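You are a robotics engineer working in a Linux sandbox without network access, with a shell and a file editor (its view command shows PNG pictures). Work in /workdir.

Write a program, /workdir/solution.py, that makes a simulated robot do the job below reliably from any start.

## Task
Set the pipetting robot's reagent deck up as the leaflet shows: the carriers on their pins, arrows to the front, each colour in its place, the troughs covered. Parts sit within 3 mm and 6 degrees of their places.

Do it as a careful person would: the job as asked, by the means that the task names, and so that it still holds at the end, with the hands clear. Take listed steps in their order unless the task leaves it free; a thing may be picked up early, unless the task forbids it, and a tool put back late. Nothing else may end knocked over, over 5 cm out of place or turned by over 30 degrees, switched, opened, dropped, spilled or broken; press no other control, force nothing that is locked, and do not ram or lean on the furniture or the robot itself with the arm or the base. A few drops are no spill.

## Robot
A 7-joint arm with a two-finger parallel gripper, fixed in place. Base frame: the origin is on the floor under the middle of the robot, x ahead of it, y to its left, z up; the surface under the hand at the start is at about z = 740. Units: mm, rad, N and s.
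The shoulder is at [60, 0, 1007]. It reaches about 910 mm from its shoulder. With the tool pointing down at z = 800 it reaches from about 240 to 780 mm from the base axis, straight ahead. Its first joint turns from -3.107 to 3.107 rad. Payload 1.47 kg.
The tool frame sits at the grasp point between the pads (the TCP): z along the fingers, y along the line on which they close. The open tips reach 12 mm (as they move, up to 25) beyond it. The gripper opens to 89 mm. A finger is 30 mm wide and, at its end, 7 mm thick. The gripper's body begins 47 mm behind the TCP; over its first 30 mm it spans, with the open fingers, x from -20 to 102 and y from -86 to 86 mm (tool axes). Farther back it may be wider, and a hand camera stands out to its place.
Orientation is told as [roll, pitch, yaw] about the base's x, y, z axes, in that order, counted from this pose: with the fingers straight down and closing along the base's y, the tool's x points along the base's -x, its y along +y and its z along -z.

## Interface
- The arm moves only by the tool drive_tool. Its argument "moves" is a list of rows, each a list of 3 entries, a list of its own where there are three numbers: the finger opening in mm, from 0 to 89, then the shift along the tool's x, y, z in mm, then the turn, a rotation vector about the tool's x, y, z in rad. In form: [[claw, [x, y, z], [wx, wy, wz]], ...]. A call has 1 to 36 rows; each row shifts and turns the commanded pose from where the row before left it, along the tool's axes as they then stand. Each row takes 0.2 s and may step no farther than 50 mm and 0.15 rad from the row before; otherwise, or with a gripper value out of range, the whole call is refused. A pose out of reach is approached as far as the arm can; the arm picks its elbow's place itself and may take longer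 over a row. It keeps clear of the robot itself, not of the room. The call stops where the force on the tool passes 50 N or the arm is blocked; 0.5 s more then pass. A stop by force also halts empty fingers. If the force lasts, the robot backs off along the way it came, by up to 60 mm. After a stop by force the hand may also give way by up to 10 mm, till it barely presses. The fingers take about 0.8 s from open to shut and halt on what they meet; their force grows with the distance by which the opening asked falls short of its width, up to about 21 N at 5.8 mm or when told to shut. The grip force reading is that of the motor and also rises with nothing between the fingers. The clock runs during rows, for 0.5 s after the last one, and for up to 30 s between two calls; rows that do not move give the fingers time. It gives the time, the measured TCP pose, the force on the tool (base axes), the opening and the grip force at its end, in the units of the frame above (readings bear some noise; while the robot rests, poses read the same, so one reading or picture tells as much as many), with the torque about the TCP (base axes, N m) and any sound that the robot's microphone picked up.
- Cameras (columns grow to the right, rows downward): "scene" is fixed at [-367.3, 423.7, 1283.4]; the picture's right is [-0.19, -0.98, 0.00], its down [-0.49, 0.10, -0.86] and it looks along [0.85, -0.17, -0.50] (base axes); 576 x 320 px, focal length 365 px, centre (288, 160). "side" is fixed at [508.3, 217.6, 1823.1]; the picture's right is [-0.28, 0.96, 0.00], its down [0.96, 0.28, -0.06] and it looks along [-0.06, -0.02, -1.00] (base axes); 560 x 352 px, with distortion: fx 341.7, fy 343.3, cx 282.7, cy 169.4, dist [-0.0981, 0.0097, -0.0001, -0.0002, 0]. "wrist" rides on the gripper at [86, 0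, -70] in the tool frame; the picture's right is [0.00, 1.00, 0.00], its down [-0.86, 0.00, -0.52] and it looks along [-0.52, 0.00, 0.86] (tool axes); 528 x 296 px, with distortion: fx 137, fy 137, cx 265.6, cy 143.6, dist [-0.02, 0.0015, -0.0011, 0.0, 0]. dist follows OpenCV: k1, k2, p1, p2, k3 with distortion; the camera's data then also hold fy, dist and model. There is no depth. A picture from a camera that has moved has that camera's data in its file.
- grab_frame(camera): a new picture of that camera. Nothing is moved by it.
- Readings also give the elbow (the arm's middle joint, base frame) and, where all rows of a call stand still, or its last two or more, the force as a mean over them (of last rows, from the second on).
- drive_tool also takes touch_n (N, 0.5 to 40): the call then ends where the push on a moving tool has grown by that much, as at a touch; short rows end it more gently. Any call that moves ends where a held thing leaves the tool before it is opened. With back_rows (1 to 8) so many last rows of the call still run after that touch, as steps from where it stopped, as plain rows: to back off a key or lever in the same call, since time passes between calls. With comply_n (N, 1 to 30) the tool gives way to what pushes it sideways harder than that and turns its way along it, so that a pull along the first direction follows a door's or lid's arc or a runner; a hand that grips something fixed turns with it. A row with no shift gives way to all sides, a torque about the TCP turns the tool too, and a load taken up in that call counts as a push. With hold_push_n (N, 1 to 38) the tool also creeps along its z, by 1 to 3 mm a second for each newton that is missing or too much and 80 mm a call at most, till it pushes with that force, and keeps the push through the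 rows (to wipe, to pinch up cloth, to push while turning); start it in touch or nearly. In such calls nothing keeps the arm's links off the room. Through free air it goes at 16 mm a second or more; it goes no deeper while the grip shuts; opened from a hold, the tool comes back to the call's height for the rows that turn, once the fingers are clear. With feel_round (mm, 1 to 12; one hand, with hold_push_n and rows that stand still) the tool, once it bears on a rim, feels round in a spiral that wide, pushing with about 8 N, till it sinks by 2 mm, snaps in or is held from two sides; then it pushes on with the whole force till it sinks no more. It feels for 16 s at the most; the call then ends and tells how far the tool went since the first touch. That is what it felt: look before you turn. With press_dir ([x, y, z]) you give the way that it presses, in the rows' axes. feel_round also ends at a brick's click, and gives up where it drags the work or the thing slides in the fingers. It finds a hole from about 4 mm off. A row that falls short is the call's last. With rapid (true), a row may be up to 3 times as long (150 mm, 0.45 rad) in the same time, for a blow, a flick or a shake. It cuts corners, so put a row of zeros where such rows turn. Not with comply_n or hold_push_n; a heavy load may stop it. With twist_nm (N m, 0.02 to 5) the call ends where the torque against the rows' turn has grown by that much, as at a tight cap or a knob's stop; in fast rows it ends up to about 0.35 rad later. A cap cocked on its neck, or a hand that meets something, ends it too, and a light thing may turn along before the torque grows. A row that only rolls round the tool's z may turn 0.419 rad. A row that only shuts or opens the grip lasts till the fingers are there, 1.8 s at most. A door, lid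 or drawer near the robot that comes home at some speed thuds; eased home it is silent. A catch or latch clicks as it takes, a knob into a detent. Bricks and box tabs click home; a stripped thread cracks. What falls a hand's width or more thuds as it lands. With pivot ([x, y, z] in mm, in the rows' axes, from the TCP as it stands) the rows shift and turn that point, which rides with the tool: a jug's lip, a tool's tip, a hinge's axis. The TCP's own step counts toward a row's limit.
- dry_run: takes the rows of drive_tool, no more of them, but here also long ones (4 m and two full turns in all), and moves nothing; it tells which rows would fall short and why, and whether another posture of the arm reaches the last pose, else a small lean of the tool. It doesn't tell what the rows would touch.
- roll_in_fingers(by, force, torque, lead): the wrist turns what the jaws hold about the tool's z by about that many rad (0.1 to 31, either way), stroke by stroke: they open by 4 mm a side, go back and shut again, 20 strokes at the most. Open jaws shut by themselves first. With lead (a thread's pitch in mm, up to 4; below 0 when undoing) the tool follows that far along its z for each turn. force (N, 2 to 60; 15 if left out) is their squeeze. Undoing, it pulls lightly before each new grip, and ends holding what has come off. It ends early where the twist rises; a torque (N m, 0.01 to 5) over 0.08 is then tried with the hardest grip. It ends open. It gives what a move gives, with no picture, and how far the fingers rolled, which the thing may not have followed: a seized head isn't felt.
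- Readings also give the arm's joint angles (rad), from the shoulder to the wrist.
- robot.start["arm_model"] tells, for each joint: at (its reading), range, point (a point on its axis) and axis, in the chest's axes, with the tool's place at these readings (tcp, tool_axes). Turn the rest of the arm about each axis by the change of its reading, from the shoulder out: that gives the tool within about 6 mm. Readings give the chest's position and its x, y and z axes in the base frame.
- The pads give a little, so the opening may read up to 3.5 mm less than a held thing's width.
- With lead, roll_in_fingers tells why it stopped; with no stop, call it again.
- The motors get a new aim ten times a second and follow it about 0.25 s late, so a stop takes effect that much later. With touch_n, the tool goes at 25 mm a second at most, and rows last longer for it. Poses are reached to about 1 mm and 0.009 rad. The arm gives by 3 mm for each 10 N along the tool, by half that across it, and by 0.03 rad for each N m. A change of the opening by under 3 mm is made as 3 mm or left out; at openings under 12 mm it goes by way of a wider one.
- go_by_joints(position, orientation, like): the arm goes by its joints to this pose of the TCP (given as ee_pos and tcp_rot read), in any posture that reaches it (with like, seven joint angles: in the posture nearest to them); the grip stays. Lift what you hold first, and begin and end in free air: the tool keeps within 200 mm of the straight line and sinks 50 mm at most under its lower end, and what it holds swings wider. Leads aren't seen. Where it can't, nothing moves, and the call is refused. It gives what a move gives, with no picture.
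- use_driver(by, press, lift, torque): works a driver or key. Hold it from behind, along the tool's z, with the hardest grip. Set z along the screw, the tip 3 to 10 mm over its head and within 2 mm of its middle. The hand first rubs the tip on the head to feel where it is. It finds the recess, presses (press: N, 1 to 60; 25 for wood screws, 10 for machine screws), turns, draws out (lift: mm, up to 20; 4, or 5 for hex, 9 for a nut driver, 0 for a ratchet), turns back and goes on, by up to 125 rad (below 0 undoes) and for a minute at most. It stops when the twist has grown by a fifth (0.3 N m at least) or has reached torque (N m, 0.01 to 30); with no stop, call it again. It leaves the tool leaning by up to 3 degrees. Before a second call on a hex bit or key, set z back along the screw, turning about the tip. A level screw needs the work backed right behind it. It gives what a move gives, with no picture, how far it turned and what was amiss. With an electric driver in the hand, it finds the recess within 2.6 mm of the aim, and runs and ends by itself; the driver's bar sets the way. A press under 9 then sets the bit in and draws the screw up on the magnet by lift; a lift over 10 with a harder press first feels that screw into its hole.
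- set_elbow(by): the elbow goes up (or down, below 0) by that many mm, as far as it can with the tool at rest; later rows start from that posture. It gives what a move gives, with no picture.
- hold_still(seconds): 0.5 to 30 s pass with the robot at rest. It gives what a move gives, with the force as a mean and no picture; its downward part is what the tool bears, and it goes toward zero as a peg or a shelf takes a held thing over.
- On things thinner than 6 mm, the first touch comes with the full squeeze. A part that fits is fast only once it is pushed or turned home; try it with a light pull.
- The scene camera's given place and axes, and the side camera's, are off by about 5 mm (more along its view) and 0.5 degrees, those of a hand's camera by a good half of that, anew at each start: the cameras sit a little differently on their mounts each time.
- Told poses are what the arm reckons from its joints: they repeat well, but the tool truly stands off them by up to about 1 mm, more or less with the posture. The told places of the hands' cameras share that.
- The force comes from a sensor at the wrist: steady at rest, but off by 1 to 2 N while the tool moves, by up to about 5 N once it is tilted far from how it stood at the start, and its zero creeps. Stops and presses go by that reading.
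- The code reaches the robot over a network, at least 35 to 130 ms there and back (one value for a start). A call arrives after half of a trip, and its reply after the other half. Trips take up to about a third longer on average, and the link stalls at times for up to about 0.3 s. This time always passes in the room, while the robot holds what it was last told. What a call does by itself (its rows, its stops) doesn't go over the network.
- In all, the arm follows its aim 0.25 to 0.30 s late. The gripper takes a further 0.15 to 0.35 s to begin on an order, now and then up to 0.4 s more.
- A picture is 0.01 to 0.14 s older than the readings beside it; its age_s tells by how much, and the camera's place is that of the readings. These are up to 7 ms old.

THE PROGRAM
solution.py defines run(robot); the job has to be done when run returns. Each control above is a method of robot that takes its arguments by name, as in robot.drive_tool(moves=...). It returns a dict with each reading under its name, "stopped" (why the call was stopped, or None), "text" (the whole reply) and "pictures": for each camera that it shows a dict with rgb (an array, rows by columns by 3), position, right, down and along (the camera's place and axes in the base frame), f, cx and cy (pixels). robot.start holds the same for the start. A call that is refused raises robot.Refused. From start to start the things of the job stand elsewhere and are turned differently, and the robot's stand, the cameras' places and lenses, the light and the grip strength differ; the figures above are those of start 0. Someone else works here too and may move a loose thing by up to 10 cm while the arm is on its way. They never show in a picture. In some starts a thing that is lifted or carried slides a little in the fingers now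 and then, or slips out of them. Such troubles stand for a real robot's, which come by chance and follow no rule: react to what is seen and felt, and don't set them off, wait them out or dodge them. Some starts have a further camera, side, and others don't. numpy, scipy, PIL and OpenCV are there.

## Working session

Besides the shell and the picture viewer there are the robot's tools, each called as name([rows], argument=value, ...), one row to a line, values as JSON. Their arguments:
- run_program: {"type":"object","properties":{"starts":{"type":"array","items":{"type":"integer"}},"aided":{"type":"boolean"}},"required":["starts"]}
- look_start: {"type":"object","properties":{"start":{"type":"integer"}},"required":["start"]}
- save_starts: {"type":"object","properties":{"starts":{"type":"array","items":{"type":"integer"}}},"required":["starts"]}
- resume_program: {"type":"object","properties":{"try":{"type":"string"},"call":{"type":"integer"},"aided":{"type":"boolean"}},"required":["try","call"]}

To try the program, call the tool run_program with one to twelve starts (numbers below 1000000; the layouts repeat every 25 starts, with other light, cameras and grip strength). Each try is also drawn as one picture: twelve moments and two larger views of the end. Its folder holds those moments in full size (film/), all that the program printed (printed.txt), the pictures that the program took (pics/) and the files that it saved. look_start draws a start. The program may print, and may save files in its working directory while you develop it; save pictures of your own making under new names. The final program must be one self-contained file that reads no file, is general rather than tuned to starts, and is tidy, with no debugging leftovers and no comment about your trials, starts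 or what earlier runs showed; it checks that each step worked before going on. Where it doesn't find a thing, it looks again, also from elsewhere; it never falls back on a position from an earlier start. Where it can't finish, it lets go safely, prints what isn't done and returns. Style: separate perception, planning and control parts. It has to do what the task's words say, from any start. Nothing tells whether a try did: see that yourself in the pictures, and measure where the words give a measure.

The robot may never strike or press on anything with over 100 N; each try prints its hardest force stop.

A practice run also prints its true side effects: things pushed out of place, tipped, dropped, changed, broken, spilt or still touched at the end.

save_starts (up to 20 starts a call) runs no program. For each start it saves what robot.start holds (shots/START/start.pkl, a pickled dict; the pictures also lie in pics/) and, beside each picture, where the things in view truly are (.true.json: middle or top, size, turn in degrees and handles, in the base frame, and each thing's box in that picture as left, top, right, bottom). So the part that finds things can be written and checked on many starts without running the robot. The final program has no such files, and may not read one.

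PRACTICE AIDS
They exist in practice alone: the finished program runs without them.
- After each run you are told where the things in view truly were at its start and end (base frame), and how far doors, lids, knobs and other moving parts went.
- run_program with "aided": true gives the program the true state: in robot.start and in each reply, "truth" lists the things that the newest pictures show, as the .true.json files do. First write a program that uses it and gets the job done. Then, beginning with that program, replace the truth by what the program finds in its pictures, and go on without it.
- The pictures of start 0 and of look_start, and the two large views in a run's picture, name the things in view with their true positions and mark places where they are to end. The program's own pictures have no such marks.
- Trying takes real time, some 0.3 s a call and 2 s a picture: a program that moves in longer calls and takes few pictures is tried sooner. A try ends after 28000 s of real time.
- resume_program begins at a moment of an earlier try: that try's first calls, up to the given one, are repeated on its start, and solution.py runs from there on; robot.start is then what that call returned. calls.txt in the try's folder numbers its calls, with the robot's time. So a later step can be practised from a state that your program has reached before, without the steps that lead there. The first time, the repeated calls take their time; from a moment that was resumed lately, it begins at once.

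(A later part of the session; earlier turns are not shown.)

```bash
cd /workdir && sed -n 1,300p src/e_perception.py
```

```text
# ====================================================================== perception

# Red less green and blue less green as shares of the sum, how far they spread, and the range
# of the brightness's logarithm, all with the deck plate as white.
COLOURS = {
    "black": (0, 0.01, 0.04, -3, -0.7), "ink": (0, -0.01, 0.06, -3, -0.15),
    "grey": (0, 0.005, 0.035, -1.3, -0.1), "plate": (0, 0, 0.06, -0.3, 0.35),
    "white": (0.012, -0.015, 0.035, -0.5, 2), "board": (-0.055, 0.075, 0.05, -1, -0.1),
    "teal": (-0.19, 0.01, 0.07, -1.6, 0.1), "orange": (0.26, -0.135, 0.065, -1, 1),
    "brown": (0.14, -0.08, 0.055, -2, -0.45), "red": (0.32, -0.005, 0.08, -1.5, 1),
    "yellow": (0.08, -0.26, 0.085, -1.4, 1), "green": (-0.24, -0.15, 0.095, -1.7, 1),
    "blue": (-0.1, 0.22, 0.06, -1.6, 1), "purple": (0.075, 0.2, 0.065, -1.4, 1)}
SATURATION = (0.75, 1.35)       # how much paler or deeper a colour may look in gloss and shade
ENOUGH = np.array([0.42, 0.27, 12])     # the least colour match, edge match and number of edges
LENIENT = 0.6                   # the share of that which does where a part is expected
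NUDGE = 130.0                   # how far from its last place a part is looked for at first


class View:
    """A picture of the hand camera, freed of distortion, with the maps drawn from it."""

    def __init__(self, picture, tool, opening):
        self.f, self.centre = picture["f"], np.array([picture["cx"], picture["cy"]]) - 0.5
        square = np.array([[self.f, 0, self.centre[0]], [0, self.f, self.centre[1]], [0, 0, 1]])
        lens = square.copy()
        lens[1, 1] = picture.get("fy", self.f)
        self.size = np.array(picture["rgb"].shape[1::-1])
        grid = cv2.initUndistortRectifyMap(lens, np.array(picture.get("dist", [0.0] * 5)), None, square,
                                           tuple(self.size), cv2.CV_32FC1)
        self.rgb = cv2.remap(picture["rgb"].astype(np.float32), *grid, cv2.INTER_CUBIC,
                             borderMode=cv2.BORDER_REPLICATE)
        axes = Rotation.from_matrix(np.transpose([picture["right"], picture["down"], picture["along"]]))
        self.told = pose(picture["position"], axes.as_matrix())
        self.tool, self.opening = tool, opening
        self.hand = [solid.moved(tool) for solid in finger_solids(opening) + HAND_SOLIDS[:1]]
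        self.correct(np.eye(4), np.percentile(self.rgb, 85, axis=(0, 1)))

    def correct(self, mount, white):
        """Take on the camera's true place on its mount and its white balance."""
        self.frame, self.white, self.maps = self.told @ mount, white, {}
        self.eye, self.inward = self.frame[:3, 3], inverse(self.frame)
        return self

    def pixels(self, points):
        """Project points given in the camera's frame; tell which fall into the picture."""
        depth = points[..., 2:]
        uv = self.f * points[..., :2] / np.maximum(depth, 1) + self.centre
        return uv, (depth[..., 0] > 10) & ((uv > 3) & (uv < self.size - 4)).all(-1)

    def sees(self, points, solids=()):
        """Which points are in the picture and hidden neither by the hand nor by the solids."""
        seen = self.pixels(carry(self.inward, points))[1]
        for group, margin in ((self.hand, 0.5), (solids, -0.4)):
            for solid in group:
                seen[seen] = solid.crossing(self.eye, points[seen], margin) >= 1
        return seen

    @cached_property
    def is_open(self):
        """The pixels that the hand does not cover."""
        mask = np.ones(self.size[::-1], np.uint8)
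        for solid in self.hand:
            uv = self.pixels(carry(inverse(self.told), solid.surface(100)))[0]
            cv2.fillConvexPoly(mask, cv2.convexHull(uv.round().astype(np.int32)), 0)
        return cv2.erode(mask, np.ones((5, 5))) > 0

    def rays(self, uv):
        return at_height((uv - self.centre) / self.f, 1) @ self.frame[:3, :3].T

    def evidence(self, colour, blur):
        """How well each pixel fits a colour; for None, its edge strength along the doubled angle.

        The maps of the edges and of the last two colours are kept.
        """
        maps = self.maps[colour] = self.maps.pop(colour, {})
        for stale in [name for name in self.maps if name][:-2]:
            del self.maps[stale]
        if blur not in maps:
            spread = cv2.GaussianBlur(self._colour_map(*COLOURS[colour]) if colour else self._edge_map(), (0, 0), blur)
            if colour is None:
                spread *= (0.4 + blur) / np.maximum(1, (0.4 + blur) * cv2.magnitude(*cv2.split(spread)))[..., None]
            maps[blur] = spread.astype(np.float16)
        return maps[blur]

    def _colour_map(self, red, blue, spread, darkest, brightest):
        r, g, b = cv2.split(np.maximum(cv2.GaussianBlur(self.rgb, (0, 0), 0.7), 0) / self.white.astype(np.float32))
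        total = r + g + b + 0.15
        r, b, light = (r - g) / total, (b - g) / total, np.log(total / 3)
        depth = np.clip((r * red + b * blue) / (red ** 2 + blue ** 2 + 1e-9), *SATURATION)
        off = ((r - depth * red) ** 2 + (b - depth * blue) ** 2) / spread ** 2
        off += ((light - np.clip(light, darkest, brightest)) / 0.15) ** 2
        return 1 / (1 + off ** 2)

    def _edge_map(self):
        smooth = cv2.GaussianBlur(self.rgb, (0, 0), 0.9)
        across, down = (cv2.Sobel(smooth, -1, *order) / 4 for order in ((1, 0), (0, 1)))
        xx, yy, xy = ((a * b).sum(-1) for a, b in ((across, across), (down, down), (across, down)))
        scale = cv2.dilate(xx + yy, np.ones((3, 3))) + self.faint(smooth.mean(-1)) ** 2
        return (np.dstack([xx - yy, 2 * xy]) / scale[..., None]).astype(np.float32)

    def faint(self, brightness):
        """The contrast at which an edge counts by half."""
        return 0.06 * brightness + 0.03 * self.white.mean()

    def sample(self, uv):
        uv = uv.astype(np.float32)
        return cv2.remap(self.rgb, uv[..., 0], uv[..., 1], cv2.INTER_LINEAR, borderMode=cv2.BORDER_REPLICATE)


def facing(points, normals, eyes):
    """The cosine between each face's normal and the way to each eye."""
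    squares = (eyes ** 2).sum(-1)[..., None] - 2 * eyes @ points.T + (points ** 2).sum(1)
    return (eyes @ normals.T - (points * normals).sum(1)) / np.sqrt(squares + 1)


def showing(edges, eyes):
    """Which edges show from each eye: marks and creases on faces toward it, smooth edges in outline."""
    first, second = (facing(edges[:, 0], edges[:, i], eyes) for i in (2, 3))
    bend = (edges[:, 2] * edges[:, 3]).sum(1)
    return np.where((bend > 0.7) & (bend < 0.999), first * second < 0,
                    np.maximum(first, second) > np.where(bend > 0.7, 0.4, 0.15))


def trace(shape, T, view, reach, solids):
    """Look across a shape's edges for the picture's edges, up to reach pixels away.

    Gives the edge points and their gradients (pixels a mm) in the camera's frame,
    how far off the picture's edge lies from each, and how distinct that is (0 to 1).
    """
    edges = np.vstack([shape.edges, shape.details])
    edges = edges[showing(edges, carry(inverse(T), view.eye))]
    edges = edges[view.sees(carry(T, edges[:, 0]), [s.moved(T) for s in shape.solids] + solids)]
    points, along = carry(view.inward @ T, edges[:, 0]), edges[:, 1] @ (view.inward @ T)[:3, :3].T
    if not len(points):
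        return points, points, np.zeros(0), np.zeros(0)
    plane = np.cross(points, along)
    plane /= norm(plane[:, :2])[:, None] + 1e-9
    normal, steps = plane[:, None, :2], np.arange(-reach - 1, reach + 1.01, 0.25)
    line = view.pixels(points)[0][:, None] + steps[:, None] * normal
    profile = np.mean([view.sample(line + k * normal[..., ::-1] * [1, -1]) for k in (-1, 0, 1)], axis=0)
    rise, steps = norm(profile[:, 6:] - profile[:, :-6]), steps[4:-4]
    before, here, after = rise[:, :-2], rise[:, 1:-1], rise[:, 2:]
    peaks = here * ((here >= before) & (here > after))
    best = np.arange(len(points)), np.argmax(peaks * np.exp(-0.6 * (steps / reach) ** 2), 1)
    bend = np.minimum(before - 2 * here + after, -1e-6)
    offset = steps[best[1]] + np.clip(0.125 * ((before - after) / bend)[best], -0.25, 0.25)
    faint = view.faint(profile.mean((1, 2)))
    return points, plane * view.f / points[:, 2:], offset, peaks[best] ** 2 / (peaks[best] ** 2 + faint ** 2)


def fit(shape, start, views, slack, solids=(), reaches=(4, 3, 2, 1.5), axes=np.eye(3), mount=None):
    """Move a shape's pose until its edges lie on those of the pictures.

    slack tells how far the pose is expected to be off, along and about the given axes.
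    Given a mount, the camera's place on it is fitted too, and comes back with the pose.
    """
    slack = np.r_[slack, np.repeat([3, 0.006], 3) * (mount is not None)] + 1e-6
    T, middle, change = start, carry(start, shape.middle), np.zeros(12)
    for reach in reaches:
        rows, offsets, weights = [], [], []
        for view in views:
            points, slope, offset, weight = trace(shape, T, view, reach, list(solids))
            lever, outward = (carry(view.frame, points) - middle) @ axes, slope @ view.inward[:3, :3] @ axes
            rows.append(np.hstack([outward, np.cross(lever, outward), -slope, -np.cross(points, slope)]))
            offsets.append(offset)
            weights.append(weight)
        rows, offsets, weights = np.vstack(rows), np.concatenate(offsets), np.concatenate(weights)
        step = np.zeros(12)
        for scale in reach * np.array([1, 0.5, 0.3, 0.3]):
            pull = rows.T * (weights / (1 + ((offsets - rows @ step) / scale) ** 2))
            step = np.linalg.solve(pull @ rows + np.diag(slack ** -2), pull @ offsets - change / slack ** 2)
        change += step
        T = pose(middle + axes @ change[:3], axes @ change[3:6]) @ shifted(start, -middle)
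        if mount is not None:
            for view in views:
                view.correct(mount @ pose(change[6:9], change[9:]), view.white)
    return T if mount is None else (T, mount @ pose(change[6:9], change[9:]))


def matches(shape, guesses, views, blur, thin=1, solids=None):
    """How well each of many poses fits the pictures: in colour and in edges, both 0 to 1,
    and how many edges it shows.  Lengthwise and crosswise edges must both be there.
    """
    edges = shape.edges[np.random.default_rng(0).permutation(len(shape.edges))[::thin]]
    lengthwise = abs(edges[:, 1, shape.size.argmax()]) > 0.99
    kinds = [rows for rows in (edges[lengthwise], edges[~lengthwise]) if len(rows)]
    layers = [(1 + i, None, rows) for i, rows in enumerate(kinds)]
    layers += [(0, colour, rows[::thin * (1 + len(rows) // 150)]) for colour, rows in shape.skin.items()]
    sums, counts, shown = np.zeros((3, 1 + len(kinds), len(guesses)))
    for view in views:
        frames = view.inward @ guesses
        eyes = -np.einsum("nji,nj->ni", frames[:, :3, :3], frames[:, :3, 3])
        weight = np.minimum(1, 200 / norm(eyes - shape.middle)) ** 3
        for group, colour, rows in layers:
            guess, row = np.nonzero(facing(rows[:, 0], rows[:, 1], eyes) > 0.25 if colour else showing(rows, eyes))
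            points = carry(frames, rows[:, 0])[guess, row]
            uv, seen = view.pixels(points)
            column, line = np.rint(uv * seen[:, None]).astype(int).T
            seen &= view.is_open[line, column] if solids is None else view.sees(carry(view.frame, points), solids)
            value = view.evidence(colour, blur)[line, column].astype(float)
            if not colour:
                along = np.einsum("nij,nj->ni", frames[guess, :3, :3], rows[row, 1])
                x, y = unit(along[:, :2] - points[:, :2] * (along[:, 2:] / points[:, 2:])).T
                value = value[:, 0] * (y * y - x * x) - value[:, 1] * 2 * x * y
            sums[group] += weight * np.bincount(guess, value * seen, len(guesses))
            number = np.bincount(guess, seen, len(guesses))
            counts[group] += weight * number
            shown[group] = np.maximum(shown[group], number)
    means = sums / (counts + 3 / thin)
    edge = 1 / (1 / np.maximum(means[1:] + 0.1, 0.01)).mean(0) - 0.1
    return means[0], edge, shown[1:].sum(0)


def rate(shape, guesses, views, blur, thin=1, solids=None):
    """One figure to rank poses by: of two equal fits, the one that explains more edges wins."""
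    colour, edge, shown = matches(shape, guesses, views, blur, thin, solids)
    return colour * (edge + 0.05) * np.sqrt(shown)


def settle(shape, guesses, ground):
    """Lower or lift poses until the shape rests on the ground."""
    def lifts(batch):
        corners = carry(batch, shape.corners)
        return (ground(corners) - corners[..., 2]).max(1)

    guesses[:, 2, 3] += in_batches(lifts, guesses, 1000)
    return guesses


def propose(shape, colour, stances, views, ground, region, count, rng):
    """Poses that lay a level edge of the shape along an edge, near its colour, in a picture."""
    rays, weights = [], []
    for view in views:
        edge = view.evidence(None, 1).astype(np.float32)
        strength = norm(edge)
        is_ridge = (strength > 0.4) & (strength > 0.85 * cv2.dilate(strength, np.ones((3, 3))))
        weight = (is_ridge & view.is_open) * view.evidence(colour, 2)
        line, column = np.nonzero(weight > 0.05)
        angle = np.arctan2(edge[line, column, 1], edge[line, column, 0]) / 2
        uv = np.stack([column, line], 1)
        ray, beside = view.rays(uv), view.rays(uv + np.stack([-np.sin(angle), np.cos(angle)], 1))
        way = (TABLE + 25 - view.eye[2]) / np.minimum(ray[:, 2], -1e-3)
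        keep = region(view.eye + way[:, None] * ray)
        rays.append(np.stack(np.broadcast_arrays(view.eye, ray, np.cross(ray, beside)), 1)[keep])
        weights.append((weight[line, column] / np.maximum(way, 200))[keep])
    rays, weights = np.vstack(rays), np.concatenate(weights).astype(float)
    if not len(rays):
        return np.zeros((0, 4, 4))
    guesses = []
    for stance in stances:
        lying = shape.moved(stance)
        level = lying.edges[(abs(lying.edges[:, 1, 2]) < 0.01) & (lying.edges[:, 2:, 2].max(1) > 0.4)]
        share = count // 2 if stance is stances[0] else count // (2 * len(stances) - 2)
        eye, ray, plane = rays[rng.choice(len(rays), share, p=weights / weights.sum())].transpose(1, 0, 2)
        point, along = level[rng.integers(len(level), size=share), :2].transpose(1, 0, 2)
        yaw = np.arctan2(plane[:, 0], -plane[:, 1]) - np.arctan2(along[:, 1], along[:, 0])
        turns = matrices(np.outer(yaw + np.pi * rng.integers(2, size=share), Z))
        origin = eye + ray * (TABLE + 25 - eye[:, 2:]) / ray[:, 2:]
        for _ in range(2):
            height = ground(origin) + point[:, 2] - lying.hull[:, 2].min()
            origin = eye + ray * ((height - eye[:, 2]) / ray[:, 2])[:, None] - np.einsum("nij,nj->ni", turns, point)
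        guesses.append(poses(origin, turns) @ stance)
    guesses = np.vstack(guesses)
    return settle(shape, guesses[region(carry(guesses, shape.middle))], ground)


def leaders(spots, scores, count):
    """Pick the best, but with a handicap for each better one that lies near."""
    best = np.argsort(-scores)[:600]
    rivals = np.tril(norm(spots[best, None] - spots[best]) < 30, -1).sum(1)
    return best[np.argsort(-scores[best] / (1 + rivals / count) ** 2)[:count]]


def search(shape, colour, stances, views, ground, region, count, rng):
    """The few poses within a region that match the pictures best, by breeding good guesses."""
    guesses = propose(shape, colour, stances, views, ground, region, count, rng)
    if not len(guesses):
        return []
    lever, stretch = shape.size.max() / 2, np.clip(shape.size / 60, 0.7, 3)
    scores = in_batches(lambda batch: rate(shape, batch, views, 2.5, 3), guesses, 2000)
    for keep, scatter, blur, thin in ((80, 6, 2.5, 3), (40, 4, 2.5, 3), (24, 3, 1.5, 2), (12, 2, 1, 2), (8, 1.2, 1, 1)):
        guesses = guesses[leaders(carry(guesses, shape.middle), scores, keep)]
        brood = np.repeat(guesses, 24, 0)
        noise = rng.normal(size=(len(brood), 6)) * scatter * (np.arange(len(brood)) % 24 > 0)[:, None]
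        noise[:, 3:5] *= 2 * (len(stances) > 1) * (rng.random((len(brood), 1)) < 0.3)
        middles = carry(brood, shape.middle) + np.einsum("nij,nj->ni", brood[:, :3, :3], noise[:, :3] * stretch)
        brood = poses(middles, matrices(noise[:, 3:] / lever) @ brood[:, :3, :3]) @ pose(-shape.middle)
        brood = settle(shape, brood, ground)
        scores = rate(shape, brood, views, blur, thin).reshape(-1, 24)
        guesses, scores = brood[scores.argmax(1) + 24 * np.arange(len(scores))], scores.max(1)
    return list(guesses[np.argsort(-scores)])


class Relief:
    """A map of heights over the bench in 1 mm cells, laid along the deck's axes."""

    CORNER, CELLS = np.array([-750, -450]), np.array([1500, 1000])
```

```bash
cd /workdir && sed -n 300,540p src/e_perception.py
```

```text
    def __init__(self, deck, heights=None):
        self.deck = deck
        self.heights = np.full(self.CELLS, deck[2, 3], np.float32) if heights is None else heights

    def cells(self, points):
        spots = (points[..., :2] - self.deck[:2, 3]) @ self.deck[:2, :2] - self.CORNER
        return np.clip(np.rint(spots).astype(int), 0, self.CELLS - 1)

    def __call__(self, points):
        cells = self.cells(points)
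        return self.heights[cells[..., 0], cells[..., 1]]

    def plus(self, solids):
        heights = self.heights.copy()
        for solid in solids:
            cells = self.cells(Solid(solid.frame, solid.half).surface(1e4))
            (x0, y0), (x1, y1) = cells.min(0), cells.max(0) + 1
            floor = carry(self.deck, at_height(np.mgrid[x0:x1, y0:y1].reshape(2, -1).T + self.CORNER, 0))
            top = floor[:, 2] + 500 * (1 - solid.crossing(floor + 500 * Z, floor))
            heights[x0:x1, y0:y1] = np.maximum(heights[x0:x1, y0:y1], top.reshape(x1 - x0, -1))
        return Relief(self.deck, heights)

    def widened(self, by):
        """The map with everything on it grown sideways, or shrunk if by is below zero."""
        disc = cv2.getStructuringElement(cv2.MORPH_ELLIPSE, (2 * abs(by) + 1,) * 2)
        return Relief(self.deck, (cv2.dilate if by > 0 else cv2.erode)(self.heights, disc))


def level(part, T):
    """The nearest pose in which the part lies flat, and the angle that it is off that."""
    ups = [stance[2, :3] for stance in [UPRIGHT, UPSIDE_DOWN] + ON_SIDE + ON_END]
    if part.symmetry == 0:
        ups[2:] = [unit(T[2, :3] * [1, 1, 0])]
    up = T[:3, :3] @ max(ups, key=lambda up: up @ T[2, :3])
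    middle, angle = carry(T, part.shape.middle), np.arccos(min(1, up[2]))
    return pose(middle, unit(np.cross(up, Z)) * angle) @ shifted(T, -middle), angle


def judge(shape, T, views, solids):
    """How well one pose fits the pictures in colour and in edges, and how many edges it shows."""
    return np.ravel(matches(shape, T[None], views, 0.7, 1, [solid.moved(T) for solid in shape.solids] + solids))


def closeness(shape, T, views, solids):
    """How finely a pose's edges lie on those of the pictures, from 0 to 1."""
    offsets, weights = np.hstack([trace(shape, T, view, 1.5, solids)[2:] for view in views])
    return (weights / (1 + (offsets / 0.4) ** 2)).sum() / (len(weights) + 1)


def shows(shape, T, views, solids, strictness=1.0):
    """Whether the pictures bear out that the shape has this pose."""
    evidence = judge(shape, T, views, solids)
    note('shows', evidence)
    return (evidence > strictness * ENOUGH).all()


def refine(part, T, views, solids, ground, reaches=(4, 3, 2, 1.5)):
    """Fit a part's pose.  It is taken to lie level unless it clearly tilts, as on an edge it may."""
    shape, can_yaw = part.shape, part.symmetry > 0 or abs(T[2, 2]) < 0.5
    slack = [*(5 - 3.5 * abs(T[2, :3])), 0.15, 0.15, 0.15 * bool(part.symmetry)]
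    free = fit(shape, T, views, slack, solids, reaches, T[:3, :3])
    flat, angle = level(part, free)
    slack = [5, 5, 1.5, 0, 0, 0.1 * can_yaw]
    if angle * shape.size.max() < 3.5:
        return fit(shape, flat, views, slack, solids, (1.5, 1.5))
    flat = fit(shape, settle(shape, flat[None], ground)[0], views, slack, solids, reaches)
    doubt = 1.05 if np.ptp(ground(carry(free, shape.corners))) > 2 else 1.3
    as_flat, as_free = (judge(shape, T, views, solids)[:2].prod() for T in (flat, free))
    return flat if doubt * as_flat > as_free else free


class Bench:
    """What is known of the bench: the deck, the leaflet, the parts and the camera's errors."""

    def __init__(self):
        self.parts, self.rng = leaflet_steps(), np.random.default_rng(0)
        self.board, self.plate, self.sheet = deck_shape(True), deck_shape(False), leaflet_shape()
        self.deck = self.leaflet = self.white = self.floor = self.wide_floors = None
        self.mount = np.eye(4)

    def view(self, picture, tool, opening):
        view = View(picture, tool, opening)
        return view if self.white is None else view.correct(self.mount, self.white)

    def loose_solids(self, without=None):
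        solids = [] if self.leaflet is None else [solid.moved(self.leaflet) for solid in self.sheet.solids]
        return solids + [solid for part in self.parts if part is not without and part.pose is not None
                         for solid in part.solids]

    def solids(self, without=None):
        return [solid.moved(self.deck) for solid in self.board.solids] + self.loose_solids(without)

    def ground(self, part):
        """What the part could rest on."""
        return self.floor.plus(self.loose_solids(part)).widened(-2)

    def floor_within(self, margin):
        """The highest point of the bench and the deck within the margin of each spot."""
        if margin not in self.wide_floors:
            self.wide_floors[margin] = self.floor.widened(margin)
        return self.wide_floors[margin]

    def _lay_deck(self, deck):
        self.deck, self.wide_floors = deck, {}
        self.floor = Relief(deck).plus([solid.moved(deck) for solid in self.board.solids])

    def goal(self, part):
        return (self.deck if part.bearer is None else part.bearer.pose) @ pose(part.seat)

    def is_home(self, part, T):
        """Whether a part with this pose sits in its place."""
        off = inverse(self.goal(part)) @ T
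        turn = abs(wrap(np.arctan2(off[1, 0], off[0, 0]) * part.symmetry)) / max(1, part.symmetry)
        note('miss', part, off)
        return norm(off[:2, 3]) < 4 and abs(off[2, 3]) < 2.3 and max(tilt(off), turn) < min(0.09, 5 / part.shape.size.max())

    def _find_standing(self, shape, colour, views, table, region):
        """The pose of a large thing that stands on the bench with its front to the robot, or None."""
        found = search(shape, colour, [UPRIGHT], views, lambda p: np.full(p.shape[:-1], table), region, 8000, self.rng)
        if not found:
            return None
        found = [T if inverse(T)[1, 3] < 0 else T @ spin(Z * np.pi) for T in found]
        found = np.array([fit(shape, T, views, [20, 20, 0, 0, 0, 0.1], reaches=(6, 4, 3, 2)) for T in found])
        colour, edge, shown = matches(shape, found, views, 1)
        best = np.argmax(colour * edge)
        note('standing', colour, edge, shown)
        return found[best] if colour[best] > 0.35 and edge[best] > 0.3 and shown[best] > 40 else None

    def find_deck(self, views):
        deck = self._find_standing(self.board, "plate", views, TABLE, lambda p: norm(p[..., :2]) < 900)
        if deck is not None:
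            self._lay_deck(deck)
        return deck is not None

    def find_leaflet(self, views):
        behind = lambda points: carry(inverse(self.deck), points)[..., 1] > 120
        self.leaflet = self._find_standing(self.sheet, "white", views, self.deck[2, 3], behind)
        return self.leaflet is not None

    def calibrate(self, views):
        """Fit the camera's mount and white balance to views of the deck plate from several sides."""
        deck, self.mount = fit(self.plate, self.deck, views, [10, 10, 1, 0.005, 0.005, 0.03],
                               reaches=(8, 6, 4, 3, 2, 1.5, 1.5), mount=np.eye(4))
        self._lay_deck(pose(deck[:3, 3], Z * np.arctan2(deck[1, 0], deck[0, 0])))
        skin = self.plate.skin["plate"]
        points = carry(self.deck, skin[skin[:, 1, 2] > 0.9, 0])
        samples = [view.sample(view.pixels(carry(view.inward, points))[0][None])[0, view.sees(points)] for view in views]
        self.white = np.median(np.vstack(samples), axis=0)
        for view in views:
            view.correct(self.mount, self.white)
        return shows(self.plate, self.deck, views, [])

    def _best_fit(self, part, views, near, radius, effort):
        def region(points):
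            x, y, _ = np.moveaxis(carry(inverse(self.deck), points), -1, 0)
            inside = (abs(x) < 580) & (y > -230) & (y < 400)
            return inside if near is None else inside & (norm((points - near)[..., :2]) < radius)

        def worth(T):
            colour, edge, shown = judge(part.shape, T, views, solids)
            return colour * (edge + 0.05) * np.sqrt(shown) * (0.8 if level(part, T)[1] > 0.01 else 1)

        def fine_worth(T):
            """A carrier on end shows little of its pockets, so it is taken to face as it did."""
            is_as_before = part.pose is not None and norm(turn_between(T, part.pose)) < 0.5
            return worth(T) * closeness(part.shape, T, views, solids) * (1.4 if is_as_before and abs(T[2, 1]) > 0.9 and part.symmetry else 1)

        solids, ground = self.solids(part), self.ground(part)
        found = search(part.shape, part.colour, part.stances, views, ground, region, 3000 * effort, self.rng)[:3]
        found += [] if part.pose is None else [part.pose]
        best = max((refine(part, T, views, solids, ground) for T in found), key=worth, default=None)
        if best is not None and part.flips:
            best = max(best, *(refine(part, best @ flip, views, solids, ground) for flip in part.flips), key=fine_worth)
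        if near is not None and part.can_be_seated and region(self.goal(part)[:3, 3]):
            home = fit(part.shape, self.goal(part), views, [0.6, 0.6, 0.1, 0, 0, 0.01], solids, (2.5, 1.5))
            note('home', part, home, best, worth)
            best = home if best is None or worth(home) > 0.85 * worth(best) else best
        note('find', part, best, views)
        return best

    def find(self, part, views, near=None, radius=NUDGE, effort=1):
        """Search for a part near a point, or all over the bench, and note its pose if it is found."""
        best = self._best_fit(part, views, near, radius, effort)
        if best is None or not shows(part.shape, best, views, self.solids(part)):
            return False
        part.pose = best
        return True

    def is_there(self, part, views):
        """Whether a part lies where it was last seen, for all that the pictures show of that spot."""
        def is_near(T, within):
            return T is not None and norm(carry(T, part.shape.middle) - part.middle) < within

        solids = self.solids(part)
        if judge(part.shape, part.pose, views, solids)[2] < 1.5 * ENOUGH[2]:
            return True
        seen = fit(part.shape, part.pose, views, [4, 4, 0.5, 0.01, 0.01, 0.03 * bool(part.symmetry)], solids, (3, 2, 1.5))
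        note('confirm', part, seen, views)
        if shows(part.shape, seen, views, solids, 1.15):
            return is_near(seen, 4.5)
        best = self._best_fit(part, views, part.middle, NUDGE, 1)
        return is_near(best, 9) and shows(part.shape, best, views, solids, LENIENT)

    def is_in_sight(self, part, view):
        points = carry(part.pose, part.shape.corners)
        return norm(points.mean(0) - view.eye) < 300 and view.sees(points, self.solids(part)).mean() > 0.7

    def in_hand(self, part, expected, view):
        """The pose of a held part, which can only have sunk or swung between the pads; None if unseen.

        The edges that run from pad to pad tell most, since shade blurs those beside the pads.
        """
        def merits(guesses, blur):
            colour, edge, shown = matches(crossbars, guesses, [view], blur, 1, pads)
            return colour * (edge + 0.1) * np.sqrt(shown / 20)

        shape, tool = part.shape, view.tool
        crossbars = shape.with_edges_along(tool[:3, 1] @ expected[:3, :3])
        pads = [solid.moved(tool) for solid in finger_solids(view.opening - 3)]
        drops, swings = np.array(list(itertools.product(np.arange(-6, 24, 1.5), np.arange(-12, 13) * 0.05))).T
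        pivot, down = tool @ pose((0, 0, tip_reach(view.opening) - 10)), unit(-tool[2, :3] * [1, 0, 1])
        guesses = pivot @ poses(np.outer(drops, down), matrices(np.outer(swings, Y))) @ inverse(pivot) @ expected
        odds = np.where(swings == 0, 1, 0.8 / (1 + (swings / 0.3) ** 2)) * (1 - 0.005 * abs(drops))
        scores = odds * merits(guesses, 1.2)
        best = [np.argmax(scores * (swings == 0)), *np.argsort(-scores)[:5]]
        slacks = [[0.25 + 2 * swing, 0.3, 1, 0.002, 0.018 if swing else 0.003, 0.002] for swing in abs(swings[best])]
        fitted = [fit(shape, T, [view], slack, pads, (2.5, 1.5, 1.5), tool[:3, :3]) for T, slack in zip(guesses[best], slacks)]
        fitted.append(fit(shape, expected, [view], [0.7, 0.3, 0.7, 0.002, 0.003, 0.002], pads, (5, 3, 1.5), tool[:3, :3]))
        scores = merits(np.array(fitted), 0.7) * np.sqrt([closeness(shape, T, [view], pads) for T in fitted])
        T = fitted[np.argmax(scores * np.append(odds[best], 1))]
        note('in hand', part, T, [view], expected, 10 * scores)
        return T if shows(crossbars, T, [view], pads, LENIENT) else None

    def seat_as_seen(self, part, view, held):
        """A part's place as it shows in a picture from just above it."""
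        shape, T = (self.plate, self.deck) if part.bearer is None else (part.bearer.shape, part.bearer.pose)
        solids = [s.moved(held) for s in part.shape.solids] + self.loose_solids(part.bearer)
        return fit(shape, T, [view], [0.6, 0.6, 0, 0, 0, 0.5 / shape.size.max()], solids, (2, 1.5, 1.5)) @ pose(part.seat)
```

```bash
cd /workdir && cat src/f_planning.py src/g_control.py
```

```text
# ======================================================================== planning

MARGINS = (1, 3, 6, 12, 24)                                # steps of clearance round the hand
TIGHTNESS = np.array([np.inf, 1.6, 0.5, 0.15, 0.03, 0])    # the cost of keeping so many of them
PLAY = 10.0                # how much wider than a part the fingers open
APPROACH = 60.0            # the straight way in to a grip, and out of it
TRAVEL = 85.0              # the least height above the bench for travelling
MOST_LEAN = 1.1
TWISTS = (0, -0.25, 0.25, -0.5, 0.5, -0.65, 0.65)          # by how much the shutting fingers may swing a part


@cache
def hand_points(opening):
    fingers = [solid.surface(6 if solid.radius < 30 else 12) for solid in finger_solids(opening)]
    body = [Solid(s.frame, s.half + 4, s.is_round).surface(14 if s.radius < 100 else 28)
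            for s in HAND_SOLIDS + CAMERA_SOLIDS]
    return np.vstack(fingers + body)


def gripping_points(width, opening):
    """The hand's surface with the fingers open, and the fingertips as they stand when shut."""
    shut = hand_points(width)
    return np.vstack([hand_points(opening), shut[shut[:, 2] > tip_reach(width) - 1]])


class Room:
    """The free space over the bench.  Away from the board and the parts, things that are
    no business of this job may stand; the hand is kept above the height of those.
    """

    def __init__(self, bench, without=None):
        table = bench.deck[2, 3]
        bare = Relief(bench.deck)
        self.things = bare.plus(bench.loose_solids(without))
        known = bench.floor.plus([s for part in bench.parts if part.pose is not None for s in part.solids])
        away = cv2.distanceTransform((known.heights < table + 1).astype(np.uint8), cv2.DIST_L2, 5)
        strange = table + np.select([away > 130, away > 72], [150, 105], np.maximum(0, 1.4 * (away - 25)))
        if bench.leaflet is None:
            strange[:, 150 - Relief.CORNER[1]:] = table + 280
        self.strange, self.layers = Relief(bench.deck, strange.astype(np.float32)), []
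        for margin in MARGINS:
            things = self.things.widened(margin).heights
            layer = np.maximum(bench.floor_within(margin).heights + 1.5, things + 0.7 * margin * (things > table))
            self.layers.append(np.maximum(layer, self.strange.heights) if margin > 1 else layer)
        self.layers = np.dstack(self.layers)

    def clearance(self, tools, points):
        """How many of the margins the points keep, for each of a stack of tool poses."""
        def count(batch):
            spots = carry(batch, points)
            cells = self.things.cells(spots)
            return (spots[..., 2:] > self.layers[cells[..., 0], cells[..., 1]]).all(1).sum(1)

        return in_batches(count, tools, 100000 // len(points))

    def risk(self, tools, points):
        """The cost of each tool pose for coming close to things or into unknown space; inf where it collides."""
        def intrusion(batch):
            spots = carry(batch, points)
            return (self.strange(spots) - spots[..., 2]).max(1, initial=0)

        clearance = self.clearance(tools, points)
        costs = TIGHTNESS[clearance]
        costs[clearance == 1] += in_batches(intrusion, tools[clearance == 1], 100000 // len(points)) / 6
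        return costs


@dataclass
class Grips:
    """Ways to hold a part: tool poses in the part's frame, the widths held and how poor each is."""
    tools: np.ndarray
    widths: np.ndarray
    costs: np.ndarray

    def only(self, chosen):
        return Grips(self.tools[chosen], self.widths[chosen], self.costs[chosen])


def grips_on(hold, side):
    """Grips that close on a solid along the x axis of a side: all round it, at several depths."""
    half = abs(hold.half @ side[:3, :3])
    across = [0] if hold.is_round else between(-half[1], half[1], 1.5)
    face = np.array(list(itertools.product([0], across, between(-half[2], half[2], 1.5))))
    for pitch in np.arange(24) * np.pi / 12 if half[0] < 32 else ():
        frame = spin(X * pitch) @ tool_pose((0, 0, 0), np.pi / 2)
        x, _, z = carry(inverse(frame), face).T
        for shift in (0, -6, 6, -13, 13, -30, 30, -50, 50, -70, 70):
            under = z[abs(x - shift) < 13]
            if not len(under) or abs(shift) > x.max() + 1:
                continue
            for depth in (4, 6, 8.5, 11, 14, 17, 21, 26, 32):
                tip = under.min() + depth
                area = ((under < tip) & (under > tip - 35)).sum() * (20 if hold.is_round else 2.25)
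                if area > 70 and tip < under.max() + 14:
                    tool = hold.frame @ side @ frame @ pose((shift, 0, tip - tip_reach(2 * half[0])))
                    yield tool, 2 * half[0], 120 / area + 0.004 * abs(shift) + (depth < 5)


@cache
def all_grips(part):
    sides = [spin(Z * turn) for turn in np.arange(4 // (part.symmetry or 4)) * np.pi / 2]
    sides += ON_SIDE[::part.symmetry] if part.symmetry else []
    found = [grip for hold in part.shape.holds for side in sides for grip in grips_on(hold, side)]
    return Grips(*map(np.array, zip(*found)))


def fits_hand(part, tool, width):
    """Whether the part, so held, touches nothing but the pads."""
    points = carry(inverse(tool), part.shape.hull)
    knuckles = Solid.between((-15, 15), (-45, 45), (-60, tip_reach(width) - 46))
    return (min(solid.gap(points).min() for solid in finger_solids(width + 3) + [knuckles]) > 1.2
            and min(solid.gap(points).min() for solid in HAND_SOLIDS + CAMERA_SOLIDS) > 5)


def twins(part):
    """The turns about a part's z axis that leave it looking the same."""
    count = part.symmetry or 24
    return poses((0, 0, 0), matrices(np.outer(np.arange(count) * 2 * np.pi / count, Z)))


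def lean_of(tools):
    return np.arccos(np.clip(-tools[..., 2, 2], -1, 1))


def opening_for(width, twist=0.0):
    return min(FULL_OPENING, (width + 34 * abs(np.sin(twist))) / np.cos(twist) + PLAY)


@dataclass
class Transfer:
    """One move of a part: how it is gripped and where it is put."""
    cost: float
    grip: np.ndarray            # the tool in the part's frame, once the fingers are shut
    width: float
    target: np.ndarray          # the part's pose when it is put down
    is_seat: bool               # whether that is its place, or only a spot to grip it anew
    pick: np.ndarray = None     # the tool's pose for the grip
    opening: float = None       # and the fingers' opening on the way there


class Planner:
    def __init__(self, kinematics, bench, camera):
        self.kinematics, self.bench, self.camera = kinematics, bench, camera
        self.failures = []          # tool poses at which a grip did not work

    def bearing(self, point):
        return np.arctan2(*(point - self.kinematics.shoulder)[1::-1])

    def order(self):
        """The parts in the leaflet's order; the carriers, which share a step, nearest first."""
        carriers = [part for part in self.bench.parts if part.bearer is None and part.pose is not None]
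        carriers.sort(key=lambda part: norm(part.middle - self.kinematics.shoulder))
        return carriers + [part for part in self.bench.parts if part not in carriers]

    def strain(self, tools):
        """The cost of the arm's posture at each tool pose; inf out of reach."""
        joints, reached = self.kinematics.solve(tools)
        elbow, wrist, roll = joints[:, 3], joints[:, 5], abs(joints[:, 6])
        cost = np.maximum(0, 1 - elbow) + 3 * np.maximum(0, elbow - 2.65) + 4 * np.maximum(0, 0.3 - wrist)
        return np.where(reached, cost + 0.01 * roll ** 2 + 0.5 * (roll > 2.65), np.inf)

    def viewpoint(self, room, points, reach, turn, lean, taken=()):
        """A free pose from which the camera sees the points: about this far off, turned from the
        arm's bearing and leant as wished, and from another side than the views already taken.
        """
        target = points.mean(0)
        wishes = np.array(list(itertools.product((1, 1.25, 1.6), np.arange(-8, 8) * np.pi / 8,
                                                 lean + np.array([0, -0.25, 0.25, -0.5, 0.5]))))
        tools = np.array([tool_pose(target, self.bearing(target) + turn + more, leant) for _, more, leant in wishes])
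        sights = tools[:, :3, :3] @ self.camera[:3, :3] @ unit(np.array([0, -0.33, 1]))
        eyes = target - reach * wishes[:, :1] * sights
        tools[:, :3, 3] = eyes - tools[:, :3, :3] @ self.camera[:3, 3]
        tools[:, 2, 3] = np.maximum(tools[:, 2, 3], self.bench.deck[2, 3] + TRAVEL + 15)
        lines = points + np.linspace(0.05, 0.9, 18)[:, None, None, None] * (eyes[:, None] - points)
        cost = 2 * (room.things(lines) > lines[..., 2]).any(0).mean(1)
        cost += 1.5 * (wishes[:, 0] - 1) + 0.3 * abs(wishes[:, 1]) + 0.8 * abs(wishes[:, 2] - lean)
        for view in taken:
            cost += 2.5 * np.maximum(0, 0.6 - norm(sights - unit(target - view.eye)))
        cost += self.strain(tools) + np.where(room.clearance(tools, hand_points(FULL_OPENING)) < 5, np.inf, 0)
        return tools[cost.argmin()] if np.isfinite(cost.min()) else None

    def _ways_up(self, tool, points, height):
        """Lists of stops that take the tool up to a height over the bench: straight up as far as
        the arm reaches, and from there also on toward the bench's front or toward the robot.
        """
        deck = self.bench.deck
        lift = max(0, deck[2, 3] + height - carry(tool, points)[:, 2].min())
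        steps = [shifted(tool, Z * lift * share) for share in np.linspace(1, 0, 6)]
        top = steps[self.kinematics.solve(steps)[1].argmax()]
        forward = -deck[:3, 1] * max(0, (inverse(deck) @ tool)[1, 3] + 20)
        inward = 100 * unit((self.kinematics.shoulder - tool[:3, 3]) * [1, 1, 0])
        return [top], [top, shifted(steps[0], forward)], [top, shifted(steps[0], inward)]

    def _arcs(self, stops):
        """A path through the stops along arcs of the joints; None if one is out of reach."""
        joints, reached = self.kinematics.solve(stops)
        path = [stops[0]]
        for (a, b), (first, last) in zip(itertools.pairwise(joints), itertools.pairwise(stops)):
            shares = between(0, 1, 1 / max(1, distance(first, last) / 38, abs(b - a).max() / 0.125))
            arc = self.kinematics.forward(a + shares[:, None] * (b - a))[0]
            arc[:, 2, 3] = first[2, 3] + shares * (last[2, 3] - first[2, 3])
            path += [*arc, last]
        return path if reached[1:].all() else None

    def route(self, room, start, goal, points):
        """The shortest of the clearest paths for the tool: up, across and straight down; or None."""
        options = []
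        for height in TRAVEL + np.array([0, 25, 55, 95, 150, 220]):
            ways = itertools.product(self._ways_up(start, points, height), self._ways_up(goal, points, height))
            options += [(height + 60 * len(up + down), up + down[::-1]) for up, down in ways]
        best, most = None, 1
        for _, stops in sorted(options, key=lambda option: option[0]):
            path = self._arcs(stops)
            clearance = 0 if path is None else room.clearance(np.array(path), points).min()
            if clearance > most:
                best, most = path + [goal], clearance
            if most == len(MARGINS):
                break
        return best

    def _handling(self, room, part, T, grips, twist=0.0):
        """For each grip the cost of using it on the part at pose T, and the best tool pose for that.

        With a twist the hand comes in turned about the vertical, and the fingers swing the part in line.
        """
        tools = T @ twins(part) @ grips.tools[:, None]
        tools[..., :3, :3] = spin(Z * twist)[:3, :3] @ tools[..., :3, :3]
        costs = np.full(tools.shape[:2], np.inf)
        for width in np.unique(grips.widths):
            points = gripping_points(width, opening_for(width, twist))
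            tips = np.array(list(itertools.product((-15, 15), (-width / 2 - 5, width / 2 + 5), [tip_reach(width)])))
            wanted = (grips.widths == width) & np.isfinite(grips.costs)
            family, twin = np.nonzero(wanted[:, None] & (lean_of(tools) < MOST_LEAN))
            keep = room.clearance(tools[family, twin], tips) > 0
            keep &= np.isin(family, [i for i in set(family[keep]) if fits_hand(part, grips.tools[i], width)])
            family, twin = family[keep], twin[keep]
            if len(family):
                chosen = tools[family, twin]
                cost = np.max([room.risk(chosen @ pose((0, 0, -back)), points) for back in (0, APPROACH / 2, APPROACH)], 0)
                if twist:
                    swung = shifted(chosen @ np.linalg.inv(grips.tools[family]), 6 * Z)
                    cost[room.clearance(swung, part.shape.corners) == 0] = np.inf
                lever = norm((carry(chosen, (0, 0, 12)) - carry(T, part.shape.middle))[:, :2])
                cost += 0.7 * lean_of(chosen) ** 2 + (lever / 70) ** 2
                free = np.isfinite(cost)
                if free.any():
                    hover = chosen[free] @ pose((0, 0, -APPROACH))
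                    cost[free] += np.max([self.strain(way) for way in (chosen[free], hover, shifted(hover, 60 * Z))], axis=0)
                costs[family, twin] = cost
        for failure in self.failures:
            costs += 1.5 / (1 + (((tools - failure) / [0.4, 0.4, 0.4, 10]) ** 2).sum((-1, -2)))
        return costs.min(1), tools[np.arange(len(tools)), costs.argmin(1)]

    def _putting(self, room, part, T, grips, is_seat):
        """The best of the grips to put a part down at pose T, as a transfer that lacks its pick."""
        costs, tools = self._handling(room, part, T, grips)
        costs = grips.costs + (2 if is_seat else 1) * costs
        best = costs.argmin()
        grip = grips.tools[best]
        return Transfer(costs[best], grip, grips.widths[best], tools[best] @ inverse(grip), is_seat)

    def _parkings(self, room, part, stance):
        """For each of several headings, the best free and level spot for the part in a stance."""
        deck, floor = self.bench.deck, self.bench.floor
        is_free = (room.things.heights < deck[2, 3] + 1) & (floor.heights > deck[2, 3] + 1)
        is_free &= floor.widened(1).heights == floor.widened(-1).heights
        space = Relief(deck, cv2.distanceTransform(is_free.astype(np.uint8), cv2.DIST_L2, 5))
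        spots = carry(deck, at_height(np.mgrid[-390:400:15, -120:100:15].reshape(2, -1).T, 0))
        spots = spots[floor(spots) < deck[2, 3] + BOARD + 1]
        comfort = abs(norm((spots - self.kinematics.shoulder)[:, :2]) - 470)
        for heading in np.arange(12 // (part.symmetry or 1)) * np.pi / 6 if part.symmetry or tilt(stance) else [0]:
            turn = (deck @ spin(Z * heading) @ stance)[:3, :3]
            places = poses(spots - turn @ part.shape.middle, np.tile(turn, (len(spots), 1, 1)))
            free = space(carry(places, part.shape.corners)).min(1)
            best = np.argmax(np.minimum(free, 55) - 0.1 * comfort - 100 * (free < 10))
            if free[best] >= 10:
                yield settle(part.shape, places[[best]], floor)[0]

    def _parking(self, room, part, grips):
        """The best way to a free spot, judged together with the best next move from there."""
        every = all_grips(part)
        seating = every.costs + 2 * self._handling(room, part, self.bench.goal(part), every)[0]
        righting = every.costs + 4 + 2 * lean_of(every.tools) ** 2
        onward = Grips(every.tools, every.widths, np.minimum(seating, righting)).only(lean_of(every.tools) < 1.6)
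        plans = []
        for stance in [UPRIGHT] + ON_END[::part.symmetry or 2] + ON_SIDE[::part.symmetry or 1][:2 * part.symmetry]:
            for spot in self._parkings(room, part, stance):
                plan = self._putting(room, part, spot, grips, False)
                if np.isfinite(plan.cost):
                    plan.cost += 1.5 + min(20, (onward.costs + self._handling(room, part, spot, onward)[0]).min())
                    plans.append(plan)
            if any(plan.cost < grips.costs.min() + 6 for plan in plans):
                break
        return plans

    def _destination(self, room, part, grips, may_seat):
        """Where to go with a part, and by which of the grips; None if there is no way."""
        plans = [self._putting(room, part, self.bench.goal(part), grips, True)] if may_seat else []
        if not plans or plans[0].cost > grips.costs.min() + 2.5:
            plans += self._parking(room, part, grips)
        note('destination', part, [round(float(plan.cost), 2) for plan in plans])
        return min((plan for plan in plans if np.isfinite(plan.cost)), key=lambda plan: plan.cost, default=None)

    def _transfer(self, room, part, grips, twists, may_seat):
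        ways = []
        for twist in twists:
            costs, picks = self._handling(room, part, part.pose, grips, twist)
            ways.append((grips.costs + costs + 3 * abs(twist), picks, twist))
            if ways[0][0].min() < 3:
                break
        costs, picks, twist = min(ways, key=lambda way: way[0].min())
        if not np.isfinite(costs.min()):
            return None
        plan = self._destination(room, part, Grips(grips.tools, grips.widths, costs), may_seat)
        if plan is not None:
            plan.pick = picks[(grips.tools == plan.grip).all((1, 2)).argmax()]
            plan.opening = opening_for(plan.width, twist)
            note('transfer', part, plan, twist, costs.min())
        return plan

    def transfer(self, room, part, may_seat=True):
        """Plan the next move of a part, trying the plain grips first; None if there is no way."""
        every = all_grips(part)
        if may_seat and tilt(part.pose) < 0.1:
            plain = every.only(lean_of(every.tools) < 0.1)
            costs, _ = self._handling(room, part, self.bench.goal(part), plain)
            plan = self._transfer(room, part, plain.only(costs < 0.3), [0], True) if costs.min() < 0.3 else None
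            if plan is not None and plan.cost < 0.8:
                return plan
        return self._transfer(room, part, every, TWISTS if part.symmetry else [0], may_seat)

    def put_down(self, room, part, plan, may_seat):
        """Plan anew where a held part goes, after it has shifted in the fingers; None if nowhere."""
        return self._destination(room, part, Grips(plan.grip[None], np.array([plan.width]), np.zeros(1)), may_seat)

    def in_the_way(self, part, T, margin):
        """The other loose parts within a margin of a part at pose T or above it, nearest first."""
        path = [solid.moved(shifted(T, up * Z)) for solid in part.shape.solids for up in (0, 20, 40, 60)]
        gaps = {other: min(solid.gap(carry(other.pose, other.shape.hull)).min() for solid in path)
                for other in self.bench.parts if other is not part and other.pose is not None and not other.is_seated}
        return sorted((other for other, gap in gaps.items() if gap < margin), key=gaps.get)

    def can_hold(self, room, tool, width):
        points = gripping_points(width, opening_for(width))
        return room.clearance(tool[None], points)[0] > 0 and np.isfinite(self.strain(tool[None])[0])

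# ========================================================================= control

class Arm:
    """Moves the tool along straight lines and keeps track of the commanded pose."""

    def __init__(self, robot):
        self.robot, self.reading = robot, robot.start
        self.claw, self.aim = FULL_OPENING, self.pose

    @property
    def pose(self):
        turn = Rotation.from_euler("xyz", self.reading["tcp_rot"]).as_matrix()
        return pose(self.reading["ee_pos"], turn @ FINGERS_DOWN)

    @property
    def opening(self):
        return self.reading["gripper_width"]

    @property
    def joints(self):
        return np.array(self.reading["joint angles"])

    def follow(self, path, step=48.0, **guard):
        """Go through the poses of a path; tell whether the last one was reached."""
        poses = [self.aim]
        for goal in path:
            start = poses[-1]
            count = int(max(distance(start, goal) / step, norm(turn_between(start, goal)) / 0.145)) + 1
            poses += [blend(start, goal, (i + 1) / count) for i in range(count)]
        poses.append(poses[-1])
        for first in range(0, len(poses) - 1, 36):
            if not self._drive(poses[first:first + 37], guard):
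                return False
        return True

    def _drive(self, poses, guard):
        steps = [inverse(a) @ b for a, b in zip(poses, poses[1:])]
        rows = [[self.claw, s[:3, 3].tolist(), turn_between(np.eye(4), s).tolist()] for s in steps]
        self.reading = self.robot.drive_tool(moves=rows, **guard)
        now, goal = self.pose, poses[-1]
        arrived = (self.reading["stopped"] is None and distance(now, goal) < 4
                   and norm(turn_between(now, goal)) < 0.03)
        trust = min(1.0, 0.25 + distance(poses[0], goal) / 300) if arrived else 1.0
        self.aim = blend(goal, now, trust)
        return arrived

    def set_opening(self, opening):
        self.claw = float(np.clip(opening, 0, FULL_OPENING))
        self.reading = self.robot.drive_tool(moves=[[self.claw, [0, 0, 0], [0, 0, 0]]] * 3)

    def take_posture(self, goal, joints):
        """Go to a pose by the joints, in the posture nearest to the given one."""
        angles = Rotation.from_matrix(goal[:3, :3] @ FINGERS_DOWN).as_euler("xyz")
        try:
            self.reading = self.robot.go_by_joints(
                position=goal[:3, 3].tolist(), orientation=angles.tolist(), like=joints.tolist())
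        except self.robot.Refused:
            return False
        self.aim = self.pose
        return True

    def feel_in(self, spiral, push):
        """Press a held part straight down and feel round till it sinks into its place."""
        self.reading = self.robot.drive_tool(moves=[[self.claw, [0, 0, 0], [0, 0, 0]]] * 4, hold_push_n=push,
                                             feel_round=spiral, press_dir=(-self.pose[2, :3]).tolist())
        self.aim = self.pose

    def picture(self, camera="wrist"):
        return self.robot.grab_frame(camera=camera)["pictures"][camera]
```

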